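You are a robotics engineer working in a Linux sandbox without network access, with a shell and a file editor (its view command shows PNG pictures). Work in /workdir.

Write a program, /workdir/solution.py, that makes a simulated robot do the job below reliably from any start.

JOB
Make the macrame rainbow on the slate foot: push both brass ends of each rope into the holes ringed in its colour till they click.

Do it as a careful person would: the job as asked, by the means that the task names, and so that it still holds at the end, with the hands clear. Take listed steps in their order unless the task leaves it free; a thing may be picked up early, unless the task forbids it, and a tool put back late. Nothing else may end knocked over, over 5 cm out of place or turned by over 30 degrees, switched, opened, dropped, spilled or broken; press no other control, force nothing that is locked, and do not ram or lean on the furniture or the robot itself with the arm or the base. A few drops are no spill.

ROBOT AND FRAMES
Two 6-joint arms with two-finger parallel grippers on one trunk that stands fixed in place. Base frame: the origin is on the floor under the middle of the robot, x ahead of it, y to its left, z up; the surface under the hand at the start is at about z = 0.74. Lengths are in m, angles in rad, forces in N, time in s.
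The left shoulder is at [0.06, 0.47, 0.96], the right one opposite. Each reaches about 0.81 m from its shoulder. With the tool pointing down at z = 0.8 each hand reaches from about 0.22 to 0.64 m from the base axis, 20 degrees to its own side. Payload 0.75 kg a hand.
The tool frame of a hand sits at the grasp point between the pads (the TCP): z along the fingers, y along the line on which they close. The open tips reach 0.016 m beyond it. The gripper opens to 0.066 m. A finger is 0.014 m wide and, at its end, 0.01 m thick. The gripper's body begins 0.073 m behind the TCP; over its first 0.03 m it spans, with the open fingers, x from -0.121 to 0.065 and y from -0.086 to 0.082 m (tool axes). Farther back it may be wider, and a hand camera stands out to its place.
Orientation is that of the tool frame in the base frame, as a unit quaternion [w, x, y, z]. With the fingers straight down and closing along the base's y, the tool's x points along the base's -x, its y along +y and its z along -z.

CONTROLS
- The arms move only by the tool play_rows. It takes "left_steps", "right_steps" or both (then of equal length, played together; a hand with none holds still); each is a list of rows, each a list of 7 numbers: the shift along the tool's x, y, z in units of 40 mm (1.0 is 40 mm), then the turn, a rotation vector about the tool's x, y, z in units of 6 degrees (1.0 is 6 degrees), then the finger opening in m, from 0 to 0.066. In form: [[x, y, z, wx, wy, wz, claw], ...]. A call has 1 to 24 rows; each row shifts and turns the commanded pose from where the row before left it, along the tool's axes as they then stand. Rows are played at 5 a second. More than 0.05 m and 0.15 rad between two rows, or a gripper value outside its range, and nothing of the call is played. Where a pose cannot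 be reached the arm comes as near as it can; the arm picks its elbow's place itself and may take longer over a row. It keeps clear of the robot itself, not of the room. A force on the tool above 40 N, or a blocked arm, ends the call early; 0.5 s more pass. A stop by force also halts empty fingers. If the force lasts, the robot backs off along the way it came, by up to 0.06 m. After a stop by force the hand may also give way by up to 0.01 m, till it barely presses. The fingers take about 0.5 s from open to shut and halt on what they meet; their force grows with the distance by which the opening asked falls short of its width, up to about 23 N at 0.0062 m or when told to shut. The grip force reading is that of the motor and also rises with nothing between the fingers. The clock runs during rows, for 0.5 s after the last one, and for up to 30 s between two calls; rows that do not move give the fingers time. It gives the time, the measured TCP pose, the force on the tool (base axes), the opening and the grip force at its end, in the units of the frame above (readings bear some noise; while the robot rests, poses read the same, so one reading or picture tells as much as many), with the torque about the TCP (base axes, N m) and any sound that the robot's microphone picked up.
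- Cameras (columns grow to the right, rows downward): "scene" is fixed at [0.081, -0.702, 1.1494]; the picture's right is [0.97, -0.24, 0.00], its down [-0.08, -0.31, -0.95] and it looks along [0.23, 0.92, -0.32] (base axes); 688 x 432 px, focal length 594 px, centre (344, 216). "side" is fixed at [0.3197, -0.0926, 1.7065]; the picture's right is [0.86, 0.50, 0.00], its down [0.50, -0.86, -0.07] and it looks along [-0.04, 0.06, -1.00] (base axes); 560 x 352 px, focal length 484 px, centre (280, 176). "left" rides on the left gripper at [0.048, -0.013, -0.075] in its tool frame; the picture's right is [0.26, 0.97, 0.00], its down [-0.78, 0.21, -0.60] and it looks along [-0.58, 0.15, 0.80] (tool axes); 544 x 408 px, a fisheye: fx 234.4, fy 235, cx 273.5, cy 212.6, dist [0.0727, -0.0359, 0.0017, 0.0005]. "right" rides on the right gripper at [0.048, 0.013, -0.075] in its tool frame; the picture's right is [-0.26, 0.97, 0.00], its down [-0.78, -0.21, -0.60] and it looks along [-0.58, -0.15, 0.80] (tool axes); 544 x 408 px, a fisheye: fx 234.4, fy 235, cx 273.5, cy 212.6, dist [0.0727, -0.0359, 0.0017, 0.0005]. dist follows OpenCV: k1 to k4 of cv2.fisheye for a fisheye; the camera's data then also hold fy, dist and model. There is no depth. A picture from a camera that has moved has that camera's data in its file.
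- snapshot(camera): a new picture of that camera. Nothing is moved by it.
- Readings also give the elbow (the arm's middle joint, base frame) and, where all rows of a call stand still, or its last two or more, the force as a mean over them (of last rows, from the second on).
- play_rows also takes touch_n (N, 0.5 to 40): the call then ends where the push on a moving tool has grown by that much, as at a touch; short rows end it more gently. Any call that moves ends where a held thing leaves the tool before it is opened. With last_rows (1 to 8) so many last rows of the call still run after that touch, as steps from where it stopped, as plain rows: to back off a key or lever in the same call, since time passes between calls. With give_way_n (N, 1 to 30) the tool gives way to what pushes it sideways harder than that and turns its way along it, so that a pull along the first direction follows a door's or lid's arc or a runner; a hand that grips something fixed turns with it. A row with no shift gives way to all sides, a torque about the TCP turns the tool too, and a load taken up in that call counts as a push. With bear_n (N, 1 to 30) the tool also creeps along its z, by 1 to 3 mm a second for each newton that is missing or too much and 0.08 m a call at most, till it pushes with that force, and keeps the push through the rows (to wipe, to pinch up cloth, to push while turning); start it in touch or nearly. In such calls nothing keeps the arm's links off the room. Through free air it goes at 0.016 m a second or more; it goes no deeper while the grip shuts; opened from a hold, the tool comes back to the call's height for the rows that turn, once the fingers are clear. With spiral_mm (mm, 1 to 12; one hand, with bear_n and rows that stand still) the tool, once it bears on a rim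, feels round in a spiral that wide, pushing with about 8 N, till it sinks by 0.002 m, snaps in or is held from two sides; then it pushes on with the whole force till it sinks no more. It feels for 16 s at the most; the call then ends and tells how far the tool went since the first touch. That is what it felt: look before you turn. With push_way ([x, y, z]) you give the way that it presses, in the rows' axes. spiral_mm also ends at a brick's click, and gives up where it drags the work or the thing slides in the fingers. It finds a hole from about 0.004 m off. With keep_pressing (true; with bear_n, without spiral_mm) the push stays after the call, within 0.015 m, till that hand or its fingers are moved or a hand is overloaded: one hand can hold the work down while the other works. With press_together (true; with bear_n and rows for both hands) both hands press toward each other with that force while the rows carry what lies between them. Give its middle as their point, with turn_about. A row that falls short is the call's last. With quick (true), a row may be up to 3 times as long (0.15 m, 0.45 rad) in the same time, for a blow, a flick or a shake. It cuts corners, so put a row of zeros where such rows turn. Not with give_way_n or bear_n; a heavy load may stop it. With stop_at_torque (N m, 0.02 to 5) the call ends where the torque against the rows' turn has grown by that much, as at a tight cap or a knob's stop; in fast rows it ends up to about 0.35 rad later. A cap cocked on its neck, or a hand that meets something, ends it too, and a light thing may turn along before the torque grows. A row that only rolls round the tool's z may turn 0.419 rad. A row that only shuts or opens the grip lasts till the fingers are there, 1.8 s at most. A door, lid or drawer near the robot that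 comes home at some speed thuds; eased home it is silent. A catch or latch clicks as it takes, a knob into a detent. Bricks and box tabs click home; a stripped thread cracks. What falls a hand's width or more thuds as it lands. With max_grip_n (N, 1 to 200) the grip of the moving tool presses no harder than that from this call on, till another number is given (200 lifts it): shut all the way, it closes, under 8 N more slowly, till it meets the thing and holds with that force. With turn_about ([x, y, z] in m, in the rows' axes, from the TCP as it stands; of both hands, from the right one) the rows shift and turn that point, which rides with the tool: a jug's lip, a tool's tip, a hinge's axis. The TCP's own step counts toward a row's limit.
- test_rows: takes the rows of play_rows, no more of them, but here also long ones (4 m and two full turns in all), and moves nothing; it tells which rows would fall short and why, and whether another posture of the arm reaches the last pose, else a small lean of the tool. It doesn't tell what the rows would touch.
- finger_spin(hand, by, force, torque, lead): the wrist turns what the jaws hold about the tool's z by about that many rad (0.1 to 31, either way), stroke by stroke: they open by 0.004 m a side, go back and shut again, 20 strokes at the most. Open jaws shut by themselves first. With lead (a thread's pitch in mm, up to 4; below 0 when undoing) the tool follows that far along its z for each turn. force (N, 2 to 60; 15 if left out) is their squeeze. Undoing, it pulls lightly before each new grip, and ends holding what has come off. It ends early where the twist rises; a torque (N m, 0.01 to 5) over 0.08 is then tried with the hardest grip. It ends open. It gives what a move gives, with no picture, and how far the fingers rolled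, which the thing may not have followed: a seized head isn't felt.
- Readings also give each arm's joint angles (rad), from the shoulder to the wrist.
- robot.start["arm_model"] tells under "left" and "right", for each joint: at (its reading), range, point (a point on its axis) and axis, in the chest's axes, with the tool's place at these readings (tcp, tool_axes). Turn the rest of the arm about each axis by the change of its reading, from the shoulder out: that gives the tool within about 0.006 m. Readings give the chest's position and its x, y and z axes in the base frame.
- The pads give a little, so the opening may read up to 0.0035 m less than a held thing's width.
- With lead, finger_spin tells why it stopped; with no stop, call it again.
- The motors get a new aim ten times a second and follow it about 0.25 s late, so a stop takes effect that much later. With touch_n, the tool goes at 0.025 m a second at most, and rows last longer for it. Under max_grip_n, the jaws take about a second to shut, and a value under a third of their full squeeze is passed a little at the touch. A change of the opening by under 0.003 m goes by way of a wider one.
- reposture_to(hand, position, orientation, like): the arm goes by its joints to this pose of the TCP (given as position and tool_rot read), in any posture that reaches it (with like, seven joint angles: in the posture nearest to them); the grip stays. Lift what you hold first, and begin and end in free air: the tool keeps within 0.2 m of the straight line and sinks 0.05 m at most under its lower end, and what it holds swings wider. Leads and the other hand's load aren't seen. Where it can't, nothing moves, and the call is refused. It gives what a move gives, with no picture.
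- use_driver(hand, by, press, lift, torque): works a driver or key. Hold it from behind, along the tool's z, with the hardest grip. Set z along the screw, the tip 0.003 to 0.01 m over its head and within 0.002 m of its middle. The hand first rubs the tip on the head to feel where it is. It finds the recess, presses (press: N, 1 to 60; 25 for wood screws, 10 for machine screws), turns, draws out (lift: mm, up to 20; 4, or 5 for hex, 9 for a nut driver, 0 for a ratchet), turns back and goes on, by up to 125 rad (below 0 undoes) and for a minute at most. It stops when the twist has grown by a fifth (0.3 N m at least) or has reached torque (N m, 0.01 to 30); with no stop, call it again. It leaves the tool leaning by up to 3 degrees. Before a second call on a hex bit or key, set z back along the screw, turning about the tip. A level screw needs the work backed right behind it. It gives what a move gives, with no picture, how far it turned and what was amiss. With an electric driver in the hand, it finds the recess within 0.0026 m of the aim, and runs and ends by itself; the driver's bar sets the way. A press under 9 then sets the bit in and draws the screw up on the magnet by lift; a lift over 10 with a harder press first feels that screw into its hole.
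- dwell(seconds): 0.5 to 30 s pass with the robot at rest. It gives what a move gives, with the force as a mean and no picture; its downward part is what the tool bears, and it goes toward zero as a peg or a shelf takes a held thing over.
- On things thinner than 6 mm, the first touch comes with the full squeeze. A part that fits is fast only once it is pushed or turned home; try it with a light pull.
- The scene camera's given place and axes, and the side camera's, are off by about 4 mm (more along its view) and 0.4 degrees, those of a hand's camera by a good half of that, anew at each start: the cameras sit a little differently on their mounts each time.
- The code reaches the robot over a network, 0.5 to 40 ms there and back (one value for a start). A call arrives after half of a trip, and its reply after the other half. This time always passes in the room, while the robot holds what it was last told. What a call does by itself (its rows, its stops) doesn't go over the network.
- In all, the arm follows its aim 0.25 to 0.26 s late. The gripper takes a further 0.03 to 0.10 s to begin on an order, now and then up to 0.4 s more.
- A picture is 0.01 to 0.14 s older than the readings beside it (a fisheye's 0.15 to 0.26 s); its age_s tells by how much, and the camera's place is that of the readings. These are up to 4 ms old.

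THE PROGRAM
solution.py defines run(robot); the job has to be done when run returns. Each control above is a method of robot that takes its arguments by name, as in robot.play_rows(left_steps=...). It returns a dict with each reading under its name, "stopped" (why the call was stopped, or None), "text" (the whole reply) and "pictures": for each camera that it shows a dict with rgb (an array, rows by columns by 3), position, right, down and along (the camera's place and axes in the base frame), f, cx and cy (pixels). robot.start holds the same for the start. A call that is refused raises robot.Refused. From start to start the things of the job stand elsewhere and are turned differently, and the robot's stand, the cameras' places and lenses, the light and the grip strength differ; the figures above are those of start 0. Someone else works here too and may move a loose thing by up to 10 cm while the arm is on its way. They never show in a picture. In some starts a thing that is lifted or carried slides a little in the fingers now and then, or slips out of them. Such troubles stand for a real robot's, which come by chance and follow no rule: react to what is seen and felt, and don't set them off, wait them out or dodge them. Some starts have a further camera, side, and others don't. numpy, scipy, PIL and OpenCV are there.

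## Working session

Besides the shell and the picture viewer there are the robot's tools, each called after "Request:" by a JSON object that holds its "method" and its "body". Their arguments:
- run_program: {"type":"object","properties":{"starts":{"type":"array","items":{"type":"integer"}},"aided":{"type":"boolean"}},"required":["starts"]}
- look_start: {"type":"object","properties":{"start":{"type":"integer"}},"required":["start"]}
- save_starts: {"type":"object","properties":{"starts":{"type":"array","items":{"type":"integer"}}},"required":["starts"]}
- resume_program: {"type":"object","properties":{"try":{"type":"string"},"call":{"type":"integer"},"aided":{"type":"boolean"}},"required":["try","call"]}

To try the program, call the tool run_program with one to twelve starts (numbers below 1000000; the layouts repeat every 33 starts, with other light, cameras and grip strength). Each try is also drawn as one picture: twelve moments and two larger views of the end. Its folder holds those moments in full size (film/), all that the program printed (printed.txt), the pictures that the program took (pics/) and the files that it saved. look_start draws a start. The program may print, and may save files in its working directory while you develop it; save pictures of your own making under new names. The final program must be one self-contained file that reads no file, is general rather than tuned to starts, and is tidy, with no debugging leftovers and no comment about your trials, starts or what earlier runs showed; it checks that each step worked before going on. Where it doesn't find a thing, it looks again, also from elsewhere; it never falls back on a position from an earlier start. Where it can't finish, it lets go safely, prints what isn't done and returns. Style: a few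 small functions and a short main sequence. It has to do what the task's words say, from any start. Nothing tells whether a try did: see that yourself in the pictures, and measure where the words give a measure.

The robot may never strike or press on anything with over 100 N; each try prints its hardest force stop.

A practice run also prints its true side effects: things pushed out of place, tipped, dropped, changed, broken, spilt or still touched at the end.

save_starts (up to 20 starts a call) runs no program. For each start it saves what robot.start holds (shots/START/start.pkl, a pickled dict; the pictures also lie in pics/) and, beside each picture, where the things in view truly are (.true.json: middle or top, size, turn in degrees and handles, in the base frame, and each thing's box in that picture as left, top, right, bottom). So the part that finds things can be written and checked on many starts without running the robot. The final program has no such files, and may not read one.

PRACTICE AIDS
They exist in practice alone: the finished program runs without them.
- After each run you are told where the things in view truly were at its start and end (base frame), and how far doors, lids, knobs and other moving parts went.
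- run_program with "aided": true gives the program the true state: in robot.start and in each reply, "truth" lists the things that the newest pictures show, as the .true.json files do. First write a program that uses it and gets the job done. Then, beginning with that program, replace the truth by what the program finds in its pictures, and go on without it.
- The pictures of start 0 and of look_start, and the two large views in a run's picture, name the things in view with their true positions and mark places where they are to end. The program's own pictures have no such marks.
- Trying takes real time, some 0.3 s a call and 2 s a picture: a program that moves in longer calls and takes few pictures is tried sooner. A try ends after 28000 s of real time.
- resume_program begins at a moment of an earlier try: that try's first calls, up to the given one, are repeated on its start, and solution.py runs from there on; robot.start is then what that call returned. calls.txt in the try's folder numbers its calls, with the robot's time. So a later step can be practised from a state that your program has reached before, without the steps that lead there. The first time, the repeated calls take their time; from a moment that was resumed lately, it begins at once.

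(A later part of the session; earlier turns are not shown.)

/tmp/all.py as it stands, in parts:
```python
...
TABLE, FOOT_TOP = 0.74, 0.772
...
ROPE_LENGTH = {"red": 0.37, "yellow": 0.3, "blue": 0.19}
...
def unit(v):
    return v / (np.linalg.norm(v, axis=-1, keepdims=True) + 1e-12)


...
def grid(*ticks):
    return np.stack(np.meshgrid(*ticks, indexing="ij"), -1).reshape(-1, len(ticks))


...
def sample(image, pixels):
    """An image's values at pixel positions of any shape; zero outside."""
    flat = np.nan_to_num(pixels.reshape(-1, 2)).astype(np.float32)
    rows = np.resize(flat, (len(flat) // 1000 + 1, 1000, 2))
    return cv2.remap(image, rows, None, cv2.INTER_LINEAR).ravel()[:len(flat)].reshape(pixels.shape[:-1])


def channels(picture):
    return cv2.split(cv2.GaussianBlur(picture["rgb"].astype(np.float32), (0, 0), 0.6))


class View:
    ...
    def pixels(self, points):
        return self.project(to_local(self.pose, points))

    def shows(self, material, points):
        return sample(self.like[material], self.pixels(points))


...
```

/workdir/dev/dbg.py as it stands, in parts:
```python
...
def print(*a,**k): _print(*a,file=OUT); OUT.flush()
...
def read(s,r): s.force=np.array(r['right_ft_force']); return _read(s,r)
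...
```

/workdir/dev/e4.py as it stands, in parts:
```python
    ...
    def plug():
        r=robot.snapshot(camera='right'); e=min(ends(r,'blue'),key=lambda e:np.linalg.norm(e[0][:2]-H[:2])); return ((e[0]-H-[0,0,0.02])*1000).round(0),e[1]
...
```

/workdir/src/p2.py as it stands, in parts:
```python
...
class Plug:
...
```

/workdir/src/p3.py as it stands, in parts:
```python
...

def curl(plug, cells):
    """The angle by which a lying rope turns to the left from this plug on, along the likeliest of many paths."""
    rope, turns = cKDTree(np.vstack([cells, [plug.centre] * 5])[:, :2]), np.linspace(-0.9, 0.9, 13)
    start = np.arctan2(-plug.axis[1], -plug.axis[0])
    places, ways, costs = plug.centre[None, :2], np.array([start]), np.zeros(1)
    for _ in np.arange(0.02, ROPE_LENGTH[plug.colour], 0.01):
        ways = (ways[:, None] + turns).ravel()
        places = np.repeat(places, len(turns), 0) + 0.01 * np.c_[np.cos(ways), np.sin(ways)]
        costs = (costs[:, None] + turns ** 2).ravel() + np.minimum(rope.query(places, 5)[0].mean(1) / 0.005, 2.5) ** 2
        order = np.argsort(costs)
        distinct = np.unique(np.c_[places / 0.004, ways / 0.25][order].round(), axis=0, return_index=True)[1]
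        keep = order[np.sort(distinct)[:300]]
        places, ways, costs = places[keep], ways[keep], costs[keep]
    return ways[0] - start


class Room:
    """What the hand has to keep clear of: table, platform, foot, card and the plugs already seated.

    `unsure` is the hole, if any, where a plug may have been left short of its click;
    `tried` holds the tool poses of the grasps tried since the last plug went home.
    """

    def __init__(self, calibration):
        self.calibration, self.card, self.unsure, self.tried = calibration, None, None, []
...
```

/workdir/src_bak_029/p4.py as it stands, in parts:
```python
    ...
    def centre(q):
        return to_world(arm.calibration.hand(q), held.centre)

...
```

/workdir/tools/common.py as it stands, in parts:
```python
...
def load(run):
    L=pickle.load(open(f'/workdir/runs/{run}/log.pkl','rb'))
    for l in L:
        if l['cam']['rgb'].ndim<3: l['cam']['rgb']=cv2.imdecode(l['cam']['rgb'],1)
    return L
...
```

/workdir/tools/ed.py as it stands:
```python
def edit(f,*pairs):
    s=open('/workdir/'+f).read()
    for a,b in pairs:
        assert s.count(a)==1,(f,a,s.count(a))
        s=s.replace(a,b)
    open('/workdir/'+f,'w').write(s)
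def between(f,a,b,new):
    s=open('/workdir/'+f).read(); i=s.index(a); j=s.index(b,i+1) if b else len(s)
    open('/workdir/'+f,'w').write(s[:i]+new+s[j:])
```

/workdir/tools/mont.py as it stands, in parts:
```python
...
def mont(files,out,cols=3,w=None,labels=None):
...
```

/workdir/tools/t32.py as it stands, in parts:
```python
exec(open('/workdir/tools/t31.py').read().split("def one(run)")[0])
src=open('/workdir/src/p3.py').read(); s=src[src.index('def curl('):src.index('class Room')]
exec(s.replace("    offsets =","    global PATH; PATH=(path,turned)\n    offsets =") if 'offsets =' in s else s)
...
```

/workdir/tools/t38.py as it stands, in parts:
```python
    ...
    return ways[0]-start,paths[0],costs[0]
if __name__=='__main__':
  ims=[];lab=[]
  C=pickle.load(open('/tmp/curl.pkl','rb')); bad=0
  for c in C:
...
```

View /workdir/view/a.png

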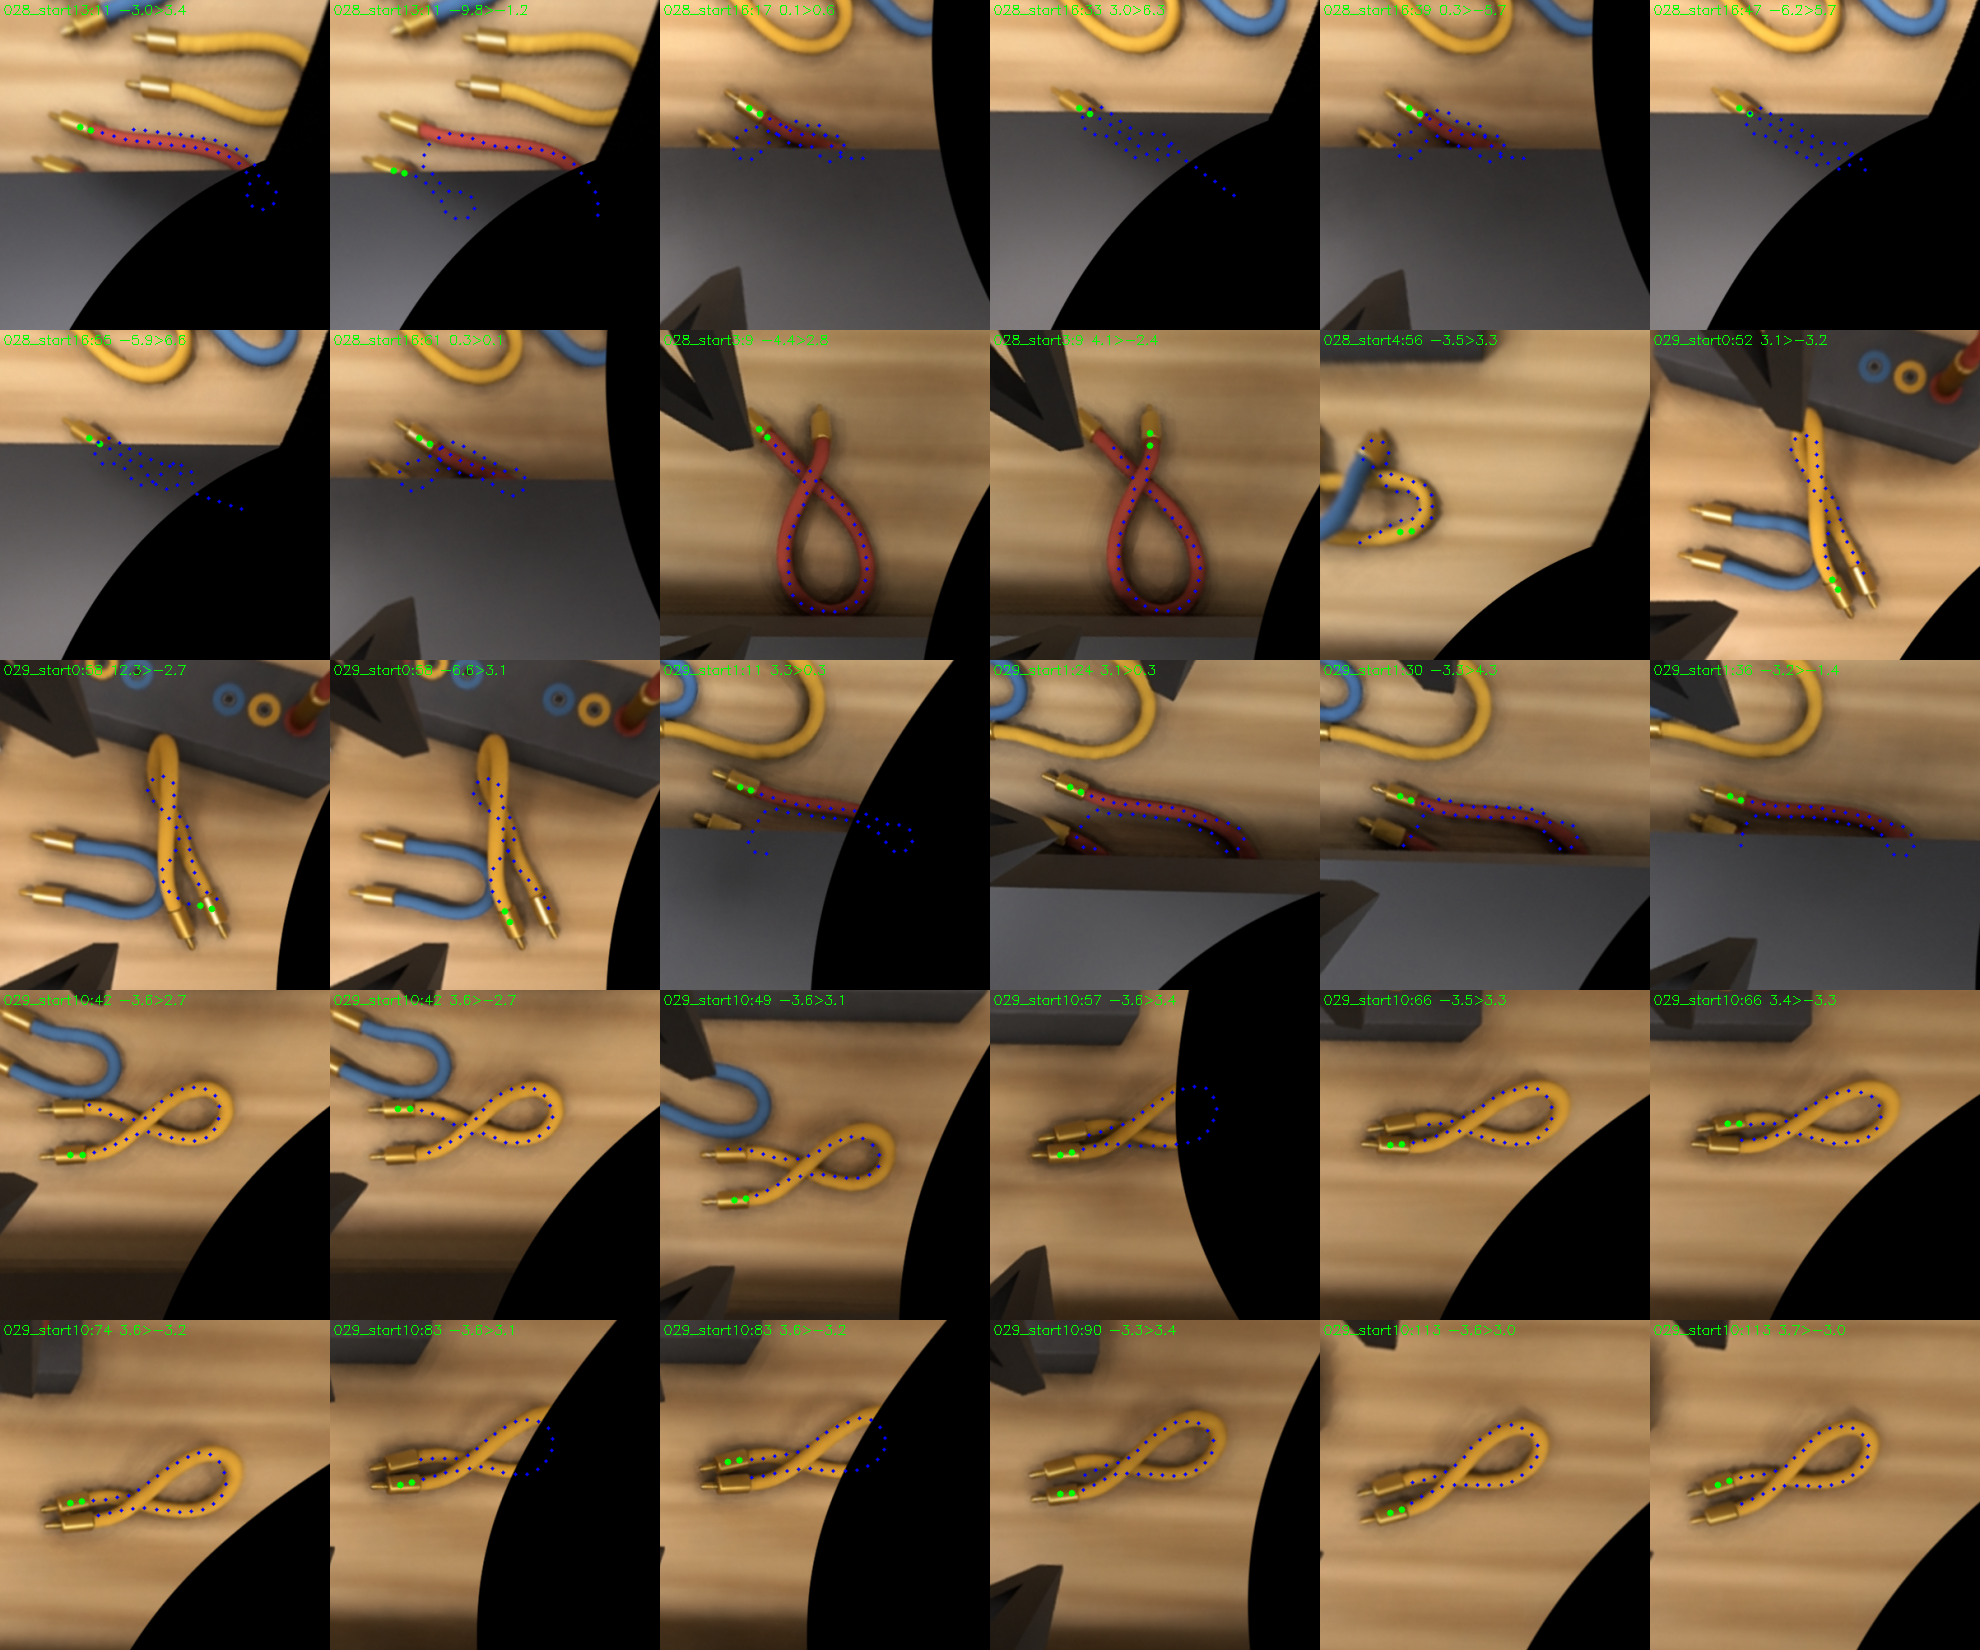

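```bash
cd /workdir; cat tools/common.py | head -40; cat > tools/t39.py <<'EOF'
exec(open('/workdir/tools/common.py').read())
C=pickle.load(open('/tmp/cross.pkl','rb'))
o=[]
for c in C:
    cells=c['cells']; cells=cells[(cells[:,2]<TABLE+0.024)]
    tree=cKDTree(cells); labels=connected_components(tree.sparse_distance_matrix(tree,0.009,output_type='coo_matrix'))[1]
    ly=cells[labels==np.bincount(labels).argmax()]
    n=len(np.unique(ly[:,:2].round(3),axis=0))*16e-6/ROPE_LENGTH[c['colour']]*1000
    o.append((c['colour'],round(n,1),c['name'],round(ly[:,0].min(),3),len(c['P'])))
for r in sorted(o):
    if r[0]=='red' or r[1]<16: print(*r,end=' | ')
EOF
python tools/t39.py
```

```text
import pickle,time,sys,glob,os
exec(''.join(open(f).read() for f in sorted(glob.glob('/workdir/src/p?.py'))))
sys.path.insert(0,'/workdir/tools'); from mont import mont
np.set_printoptions(precision=3,suppress=True,linewidth=200)
def load(run):
    L=pickle.load(open(f'/workdir/runs/{run}/log.pkl','rb'))
    for l in L:
        if l['cam']['rgb'].ndim<3: l['cam']['rgb']=cv2.imdecode(l['cam']['rgb'],1)
    return L
def mkview(l):
    return View(l['cam'],l['pose']@np.linalg.inv(l['seat']),l['seat'],max(l['op'],0))
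def truths(Ls,foot):
    """true plugs (centres in my frame) from log entries"""
    T={}; ft=None
    for l in Ls:
        for t in l['truth'] or []:
            if 'brass' in t['name']: T[(t['name'],tuple(np.round(t['centre'],2)))]=t
            if 'slate' in t['name']: ft=t
    Ft=pose(np.array(ft['centre'])+[0,0,0.016],turn(Z*np.radians((ft['yaw']+180)%180-90)))
    M=foot@np.linalg.inv(Ft)
    return [(t['name'].split()[0],to_world(M,np.array(t['centre'])),t['tilt']) for t in T.values()]
def draw(v,plugs,im=None):
    im=v.picture['rgb'][...,::-1].copy() if im is None else im
    for p in plugs:
        a,b=v.pixels(np.array([p.centre-0.013*p.axis,p.tip()])); c={'red':(0,0,255),'blue':(255,80,0),'yellow':(0,255,0)}.get(p.colour,(255,255,255))
        cv2.line(im,tuple((a*4).astype(int)),tuple((b*4).astype(int)),c,1,cv2.LINE_AA,2); cv2.circle(im,tuple((b*4).astype(int)),6,c,-1,cv2.LINE_AA,2)
    return im
red 2.6 028_start16:11 0.192 1 | red 2.7 028_start16:33 0.192 1 | red 2.7 028_start16:55 0.192 1 | red 2.9 028_start16:39 0.188 1 | red 2.9 028_start16:61 0.188 1 | red 3.0 028_start16:17 0.188 1 | red 3.4 028_start16:47 0.184 1 | red 3.4 029_start16:11 0.18 1 | red 4.4 028_start1:11 0.176 1 | red 4.5 029_start1:11 0.172 1 | red 4.7 032_start15:23 0.296 2 | red 4.8 028_start15:17 0.208 1 | red 4.8 032_start15:9 0.208 2 | red 4.9 029_start15:9 0.208 2 | red 4.9 031_start48:18 0.208 1 | red 5.0 031_start48:9 0.208 1 | red 5.1 029_start1:18 0.172 1 | red 5.2 029_start1:24 0.18 1 | red 5.2 029_start1:36 0.176 1 | red 5.2 031_start48:75 0.28 2 | red 5.4 029_start1:30 0.18 1 | red 5.7 029_start18:11 0.164 2 | red 5.7 031_start48:51 0.308 2 | red 5.8 031_start48:31 0.3 2 | red 5.9 028_start13:11 0.16 2 | red 5.9 030_start19:34 0.364 2 | red 5.9 031_start48:43 0.308 2 | red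 5.9 031_start48:63 0.312 2 | red 5.9 032_start39:9 0.268 1 | red 6.0 028_start6:11 0.268 2 | red 6.0 032_start6:11 0.264 2 | red 6.1 030_start13:11 0.16 2 | red 7.3 032_start33:36 0.308 1 | red 9.4 029_start0:11 0.196 2 | red 9.5 032_start33:11 0.2 2 | red 9.6 031_start0:11 0.2 2 | red 9.8 028_start0:27 0.328 1 | red 10.0 030_start0:11 0.196 1 | red 10.0 030_start0:19 0.268 1 | red 10.1 029_start0:27 0.292 1 | red 10.9 031_start0:36 0.22 2 | red 11.0 030_start12:11 0.224 2 | red 11.0 031_start12:11 0.224 2 | red 11.1 031_start41:11 0.208 2 | red 11.2 031_start14:11 0.192 1 | red 11.3 028_start4:11 0.18 2 | red 11.3 030_start4:19 0.264 2 | red 11.5 028_start17:9 0.192 1 | red 11.5 031_start0:24 0.184 1 | red 11.6 031_start14:19 0.284 2 | red 11.6 032_start8:9 0.208 1 | red 11.7 029_start0:19 0.184 1 | red 11.7 030_start4:11 0.18 2 | red 11.7 031_start4:11 0.18 2 | red 11.7 032_start20:11 0.236 2 | red 11.8 028_start8:9 0.208 2 | red 11.8 029_start5:15 0.288 2 | red 11.9 028_start21:9 0.184 1 | red 11.9 029_start7:9 0.252 2 | red 11.9 030_start7:9 0.252 2 | red 11.9 032_start17:9 0.188 1 | red 12.0 029_start11:9 0.232 2 | red 12.0 031_start52:11 0.168 1 | red 12.0 032_start39:21 0.22 2 | red 12.1 028_start4:27 0.268 2 | red 12.1 030_start19:11 0.168 1 | red 12.1 031_start21:9 0.184 2 | red 12.1 031_start41:20 0.208 2 | red 12.1 031_start4:19 0.26 2 | red 12.1 031_start53:9 0.236 2 | red 12.2 028_start3:9 0.172 2 | red 12.2 028_start5:24 0.288 2 | red 12.2 030_start13:19 0.316 2 | red 12.2 030_start21:9 0.184 2 | red 12.2 030_start2:9 0.216 2 | red 12.2 030_start5:15 0.292 2 | red 12.2 031_start10:15 0.272 1 | red 12.2 032_start17:15 0.28 2 | red 12.3 029_start21:9 0.184 1 | red 12.3 029_start9:9 0.2 2 | red 12.3 031_start41:28 0.316 2 | red 12.3 031_start44:40 0.232 2 | red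 12.3 031_start44:9 0.228 2 | red 12.3 032_start33:24 0.184 1 | red 12.3 032_start6:23 0.216 2 | red 12.4 029_start10:15 0.264 2 | red 12.4 030_start10:15 0.288 1 | red 12.4 030_start9:9 0.2 2 | red 12.4 031_start44:32 0.232 2 | red 12.4 031_start52:34 0.208 2 | red 12.4 032_start10:15 0.268 2 | red 12.5 029_start11:16 0.232 2 | red 12.5 032_start37:9 0.18 2 | red 12.5 032_start5:15 0.288 2 | red 12.6 031_start44:46 0.276 2 | red 12.6 032_start43:15 0.276 2 | red 12.7 028_start13:19 0.292 1 | red 12.8 029_start3:9 0.172 2 | red 12.8 031_start44:17 0.228 2 | red 12.8 031_start44:23 0.232 1 | red 12.8 031_start52:27 0.172 1 | red 12.9 031_start21:15 0.188 1 | red 12.9 032_start3:9 0.172 2 | red 13.0 029_start11:22 0.224 2 | red 13.0 030_start14:11 0.192 1 | red 13.0 032_start10:9 0.172 1 | red 13.0 032_start37:15 0.2 2 | red 13.1 030_start14:27 0.284 2 | red 13.2 028_start1:23 0.208 2 | red 13.2 031_start10:9 0.172 1 | red 13.3 029_start16:17 0.18 2 | red 13.3 030_start10:9 0.172 1 | red 13.3 030_start14:19 0.196 1 | red 13.3 030_start19:26 0.176 2 | red 13.4 028_start5:16 0.168 2 | red 13.4 028_start5:9 0.168 1 | red 13.4 029_start10:9 0.172 1 | red 13.4 029_start1:42 0.18 2 | red 13.4 029_start5:9 0.168 2 | red 13.4 030_start5:9 0.168 1 | red 13.4 031_start52:17 0.172 2 | red 13.6 028_start1:17 0.176 1 | red 13.6 032_start43:9 0.176 1 | red 13.6 032_start5:9 0.168 1 | red 13.7 030_start19:18 0.176 1 | yellow 5.0 028_start4:65 0.296 1 | yellow 5.1 031_start4:46 0.296 2 | yellow 5.3 028_start4:56 0.296 1 | yellow 5.5 030_start4:44 0.296 2 | yellow 6.0 031_start48:100 0.376 2 | yellow 6.9 032_start37:41 0.292 2 | yellow 7.3 029_start0:58 0.308 2 | yellow 7.5 029_start0:64 0.296 2 | yellow 7.6 028_start0:55 0.308 2 | yellow 7.6 031_start0:61 0.296 2 | yellow 9.5 029_start0:52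 0.296 2 | yellow 10.4 030_start0:47 0.3 2 | yellow 12.4 029_start10:66 0.32 2 | yellow 12.6 030_start10:44 0.256 2 | yellow 12.7 030_start10:37 0.256 2 | yellow 12.7 032_start43:39 0.26 2 | yellow 12.7 032_start43:47 0.26 2 | yellow 12.7 032_start43:55 0.34 2 | yellow 12.8 029_start10:83 0.304 2 | yellow 12.8 031_start10:47 0.256 2 | yellow 12.9 029_start10:57 0.316 2 | yellow 12.9 029_start10:74 0.3 2 | yellow 12.9 031_start10:63 0.304 1 | yellow 12.9 032_start10:47 0.256 2 | yellow 13.0 031_start10:39 0.256 2 | yellow 13.0 032_start10:55 0.324 2 | yellow 13.1 029_start10:90 0.304 1 | yellow 13.1 032_start10:39 0.256 2 | yellow 13.2 029_start10:42 0.256 2 | yellow 13.3 029_start10:49 0.256 2 | yellow 13.3 031_start10:55 0.3 1 | yellow 13.4 030_start10:52 0.328 2 | yellow 13.5 028_start6:62 0.268 1 | yellow 13.5 030_start10:69 0.308 2 | yellow 13.7 029_start10:113 0.344 2 | yellow 13.7 029_start15:32 0.244 2 | yellow 13.7 030_start10:61 0.34 2 | yellow 13.7 031_start4:62 0.296 2 | yellow 13.8 028_start6:53 0.268 2 | yellow 13.8 029_start10:98 0.348 2 | yellow 13.8 029_start21:43 0.232 2 | yellow 13.8 032_start15:49 0.392 2 | yellow 13.9 028_start15:40 0.252 2 | yellow 13.9 029_start21:36 0.232 2 | yellow 13.9 031_start10:71 0.312 2 | yellow 13.9 031_start12:38 0.296 2 | yellow 14.0 030_start14:49 0.228 2 | yellow 14.0 031_start52:60 0.256 2 | yellow 14.1 032_start37:55 0.292 2 | yellow 14.2 029_start10:107 0.352 1 | yellow 14.2 031_start14:44 0.224 2 | yellow 14.2 031_start21:42 0.236 2 | yellow 14.3 030_start13:42 0.28 2 | yellow 14.3 030_start19:57 0.256 2 | yellow 14.4 029_start18:34 0.236 2 | yellow 14.4 030_start12:34 0.296 2 | yellow 14.6 028_start8:38 0.3 2 | yellow 14.8 028_start1:46 0.26 2 | yellow 14.8 029_start21:49 0.3 2 | yellow 14.8 029_start3:34 0.232 2 |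 yellow 14.8 031_start41:60 0.296 2 | yellow 14.9 028_start17:46 0.276 2 | yellow 14.9 030_start9:39 0.288 2 | yellow 14.9 031_start41:51 0.3 2 | yellow 14.9 032_start3:34 0.228 2 | yellow 15.0 029_start9:32 0.288 2 | yellow 15.1 028_start13:45 0.38 1 | yellow 15.2 030_start9:31 0.288 2 | yellow 15.3 030_start5:37 0.26 2 | yellow 15.4 029_start11:47 0.308 2 | yellow 15.4 029_start1:63 0.288 2 | yellow 15.4 032_start8:37 0.3 2 | yellow 15.5 029_start5:37 0.26 2 | yellow 15.6 028_start13:53 0.296 2 | yellow 15.7 030_start7:33 0.316 2 | yellow 15.8 029_start7:46 0.316 2 | yellow 15.8 032_start20:38 0.352 2 | yellow 15.9 029_start16:42 0.28 2 | 
```

```bash
cd /workdir; cat > tools/t40.py <<'EOF'
exec(open('/workdir/tools/common.py').read())
C=pickle.load(open('/tmp/cross.pkl','rb')); ims=[];lab=[]
for c in C:
    if c['name'] in sys.argv[1:]:
        im=c['im'].copy(); f=lambda x,y:(int((c['o'][1]-y)/0.0007),int((c['o'][0]-x)/0.0007))
        for q in c['cells'][c['cells'][:,2]<TABLE+0.013]: cv2.circle(im,f(*q[:2]),1,(255,0,0),-1)
        ims.append(im); lab.append(c['name']+str([round(float(curl(Plug(*p,c['colour']),c['cells'])),1) for p in c['P']]))
mont(ims,'/workdir/view/a.png',4,400,lab)
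EOF
python tools/t40.py 030_start19:34 031_start48:43 031_start48:75 032_start15:23 032_start15:9 029_start18:11 032_start33:36 031_start48:100 032_start37:41 031_start0:61 030_start13:11 032_start6:11
```

```text
(no output)
```

View /workdir/view/a.png

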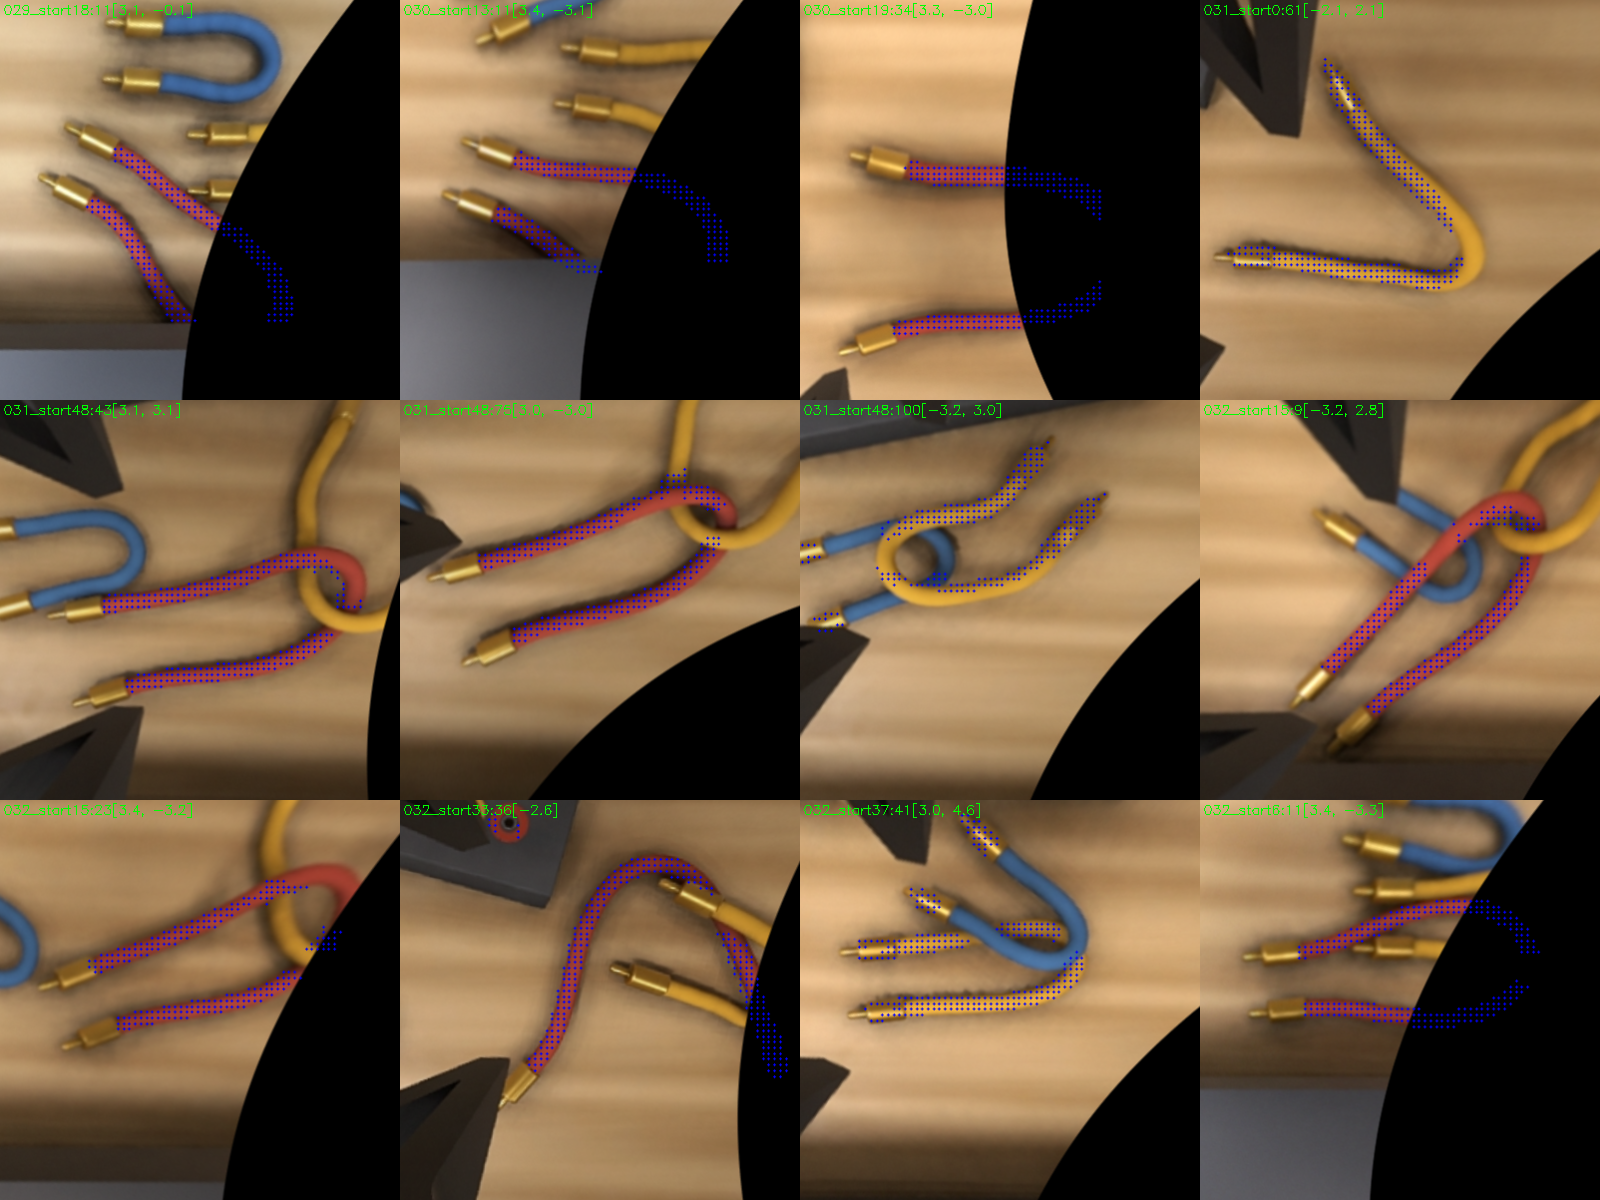

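```bash
cd /workdir; cat > /tmp/e.py <<'EOF'
exec(open('/workdir/tools/ed.py').read())
between('src/p3.py',"def curl(","class Room",'''def follow_rope(plug, cells):
    """The likeliest of many paths along a lying rope from this plug on, in steps of a centimetre."""
    rope, turns = cKDTree(np.vstack([cells, [plug.centre] * 5])[:, :2]), np.linspace(-0.9, 0.9, 13)
    paths, ways, costs = plug.centre[None, None, :2], np.arctan2(-plug.axis[1:2], -plug.axis[:1]), np.zeros(1)
    for _ in np.arange(0.02, ROPE_LENGTH[plug.colour], 0.01):
        ways, paths = (ways[:, None] + turns).ravel(), np.repeat(paths, len(turns), 0)
        places = paths[:, -1] + 0.01 * np.c_[np.cos(ways), np.sin(ways)]
        costs = (costs[:, None] + turns ** 2).ravel() + np.minimum(rope.query(places, 5)[0].mean(1) / 0.005, 2.5) ** 2
        order = np.argsort(costs)
        distinct = np.unique(np.c_[places / 0.004, ways / 0.25][order].round(), axis=0, return_index=True)[1]
        keep = order[np.sort(distinct)[:300]]
        paths, ways, costs = np.concatenate([paths, places[:, None]], 1)[keep], ways[keep], costs[keep]
    return paths[0]


def leftness(plug, cells):
    """How much of a lying rope is to the left of the leg that starts at this plug, from -1 to 1."""
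    path = follow_rope(plug, cells)
    gaps, nearest = cKDTree(path[:2 * len(path) // 5]).query(cells[:, :2])
    ahead, out = np.diff(path, axis=0)[nearest].T, (cells[:, :2] - path[nearest]).T
    rest = (gaps > 0.012) & (gaps < ROPE_LENGTH[plug.colour] / 3)
    return np.sign(ahead[0] * out[1] - ahead[1] * out[0])[rest].sum() / (rest.sum() + 1)


def crosses_on_top(views, plug, cells):
    """Whether this plug's leg lies over the rope's other leg. At a crossing the shading runs along the upper one."""
    path = follow_rope(plug, cells)
    ways = np.gradient(path, axis=0)
    gaps = np.linalg.norm(path[:, None] - path, axis=2) + np.tri(len(path), k=8)
    legs = list(np.unravel_index(gaps.argmin(), gaps.shape))
    if gaps.min() > 0.007 or abs(np.linalg.det(unit(ways[legs]))) < 0.4:
        return False
    patch = np.r_[path[legs].mean(0), TABLE + 0.02] + grid(*[np.linspace(-0.007, 0.007, 8)] * 2, [0])
    roughness = np.zeros(2)
    for view in views:
        for k, way in enumerate(np.c_[unit(ways[legs]), [0, 0]]):
            ahead, behind = (sample(channels(view.picture)[0], view.pixels(patch + t * way)) for t in (0.002, -0.002))
            roughness[k] += np.sum(abs(ahead - behind) * view.shows(plug.colour, patch))
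    global DBG; DBG = (roughness, np.linalg.det(unit(ways[legs])), path[legs].mean(0))
    return roughness[0] < roughness[1]


''')
EOF
python /tmp/e.py
cat > tools/t41.py <<'EOF'
exec(open('/workdir/tools/common.py').read())
s=open('/workdir/src_bak_032/p3.py').read(); exec(s[s.index('def curl('):s.index('class Room')])
from multiprocessing import Pool
def one(c):
    o=[]
    for ce,ax in c['P']:
        p=Plug(ce,ax,c['colour']); o.append((leftness(p,c['cells']),curl(p,c['cells']),follow_rope(p,c['cells'])))
    return o
if __name__=='__main__':
  C=pickle.load(open('/tmp/curl.pkl','rb'))
  for c in C: c['P']=[(c['c'],c['ax'])]
  R=Pool(2).map(one,C)
  print([(c['name'],c['colour'],round(float(r[0][0]),2),round(float(r[0][1]),1)) for c,r in zip(C,R) if r[0][0]*np.sign(r[0][1])<0.5])
  C=pickle.load(open('/tmp/cross.pkl','rb')); R=Pool(2).map(one,C); ims=[];lab=[]
  for c,r in zip(C,R):
    for v,v0,path in r:
        if v*np.sign(v0)<0.25:
            im=c['im'].copy(); f=lambda x,y:(int((c['o'][1]-y)/0.0007),int((c['o'][0]-x)/0.0007))
            for q in path[:2]: cv2.circle(im,f(*q),4,(0,255,0),-1)
            for q in path[2:]: cv2.circle(im,f(*q),2,(255,0,0),-1)
            ims.append(im); lab.append('%s %.1f>%.2f'%(c['name'],v0,v))
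  print(len(ims)); mont(ims[:36],'/workdir/view/a.png',6,330,lab[:36])
EOF
time python tools/t41.py
```

```text
[('029_start0:64', 'yellow', 0.24, 2.8), ('029_start5:37', 'yellow', -0.44, -3.3), ('029_start9:32', 'yellow', -0.46, -3.6), ('030_start0:19', 'red', -0.24, -2.3), ('030_start14:27', 'red', -0.46, -3.2), ('030_start14:49', 'yellow', -0.48, -3.3), ('030_start4:44', 'yellow', -0.31, -3.2), ('030_start5:15', 'red', -0.47, -3.2), ('030_start5:37', 'yellow', -0.44, -3.2), ('031_start10:71', 'yellow', 0.24, 3.6), ('031_start44:70', 'yellow', -0.44, -3.3), ('031_start48:100', 'yellow', -0.19, 3.0)]
48
real	1m31.375s
user	2m58.270s
sys	0m0.403s
```

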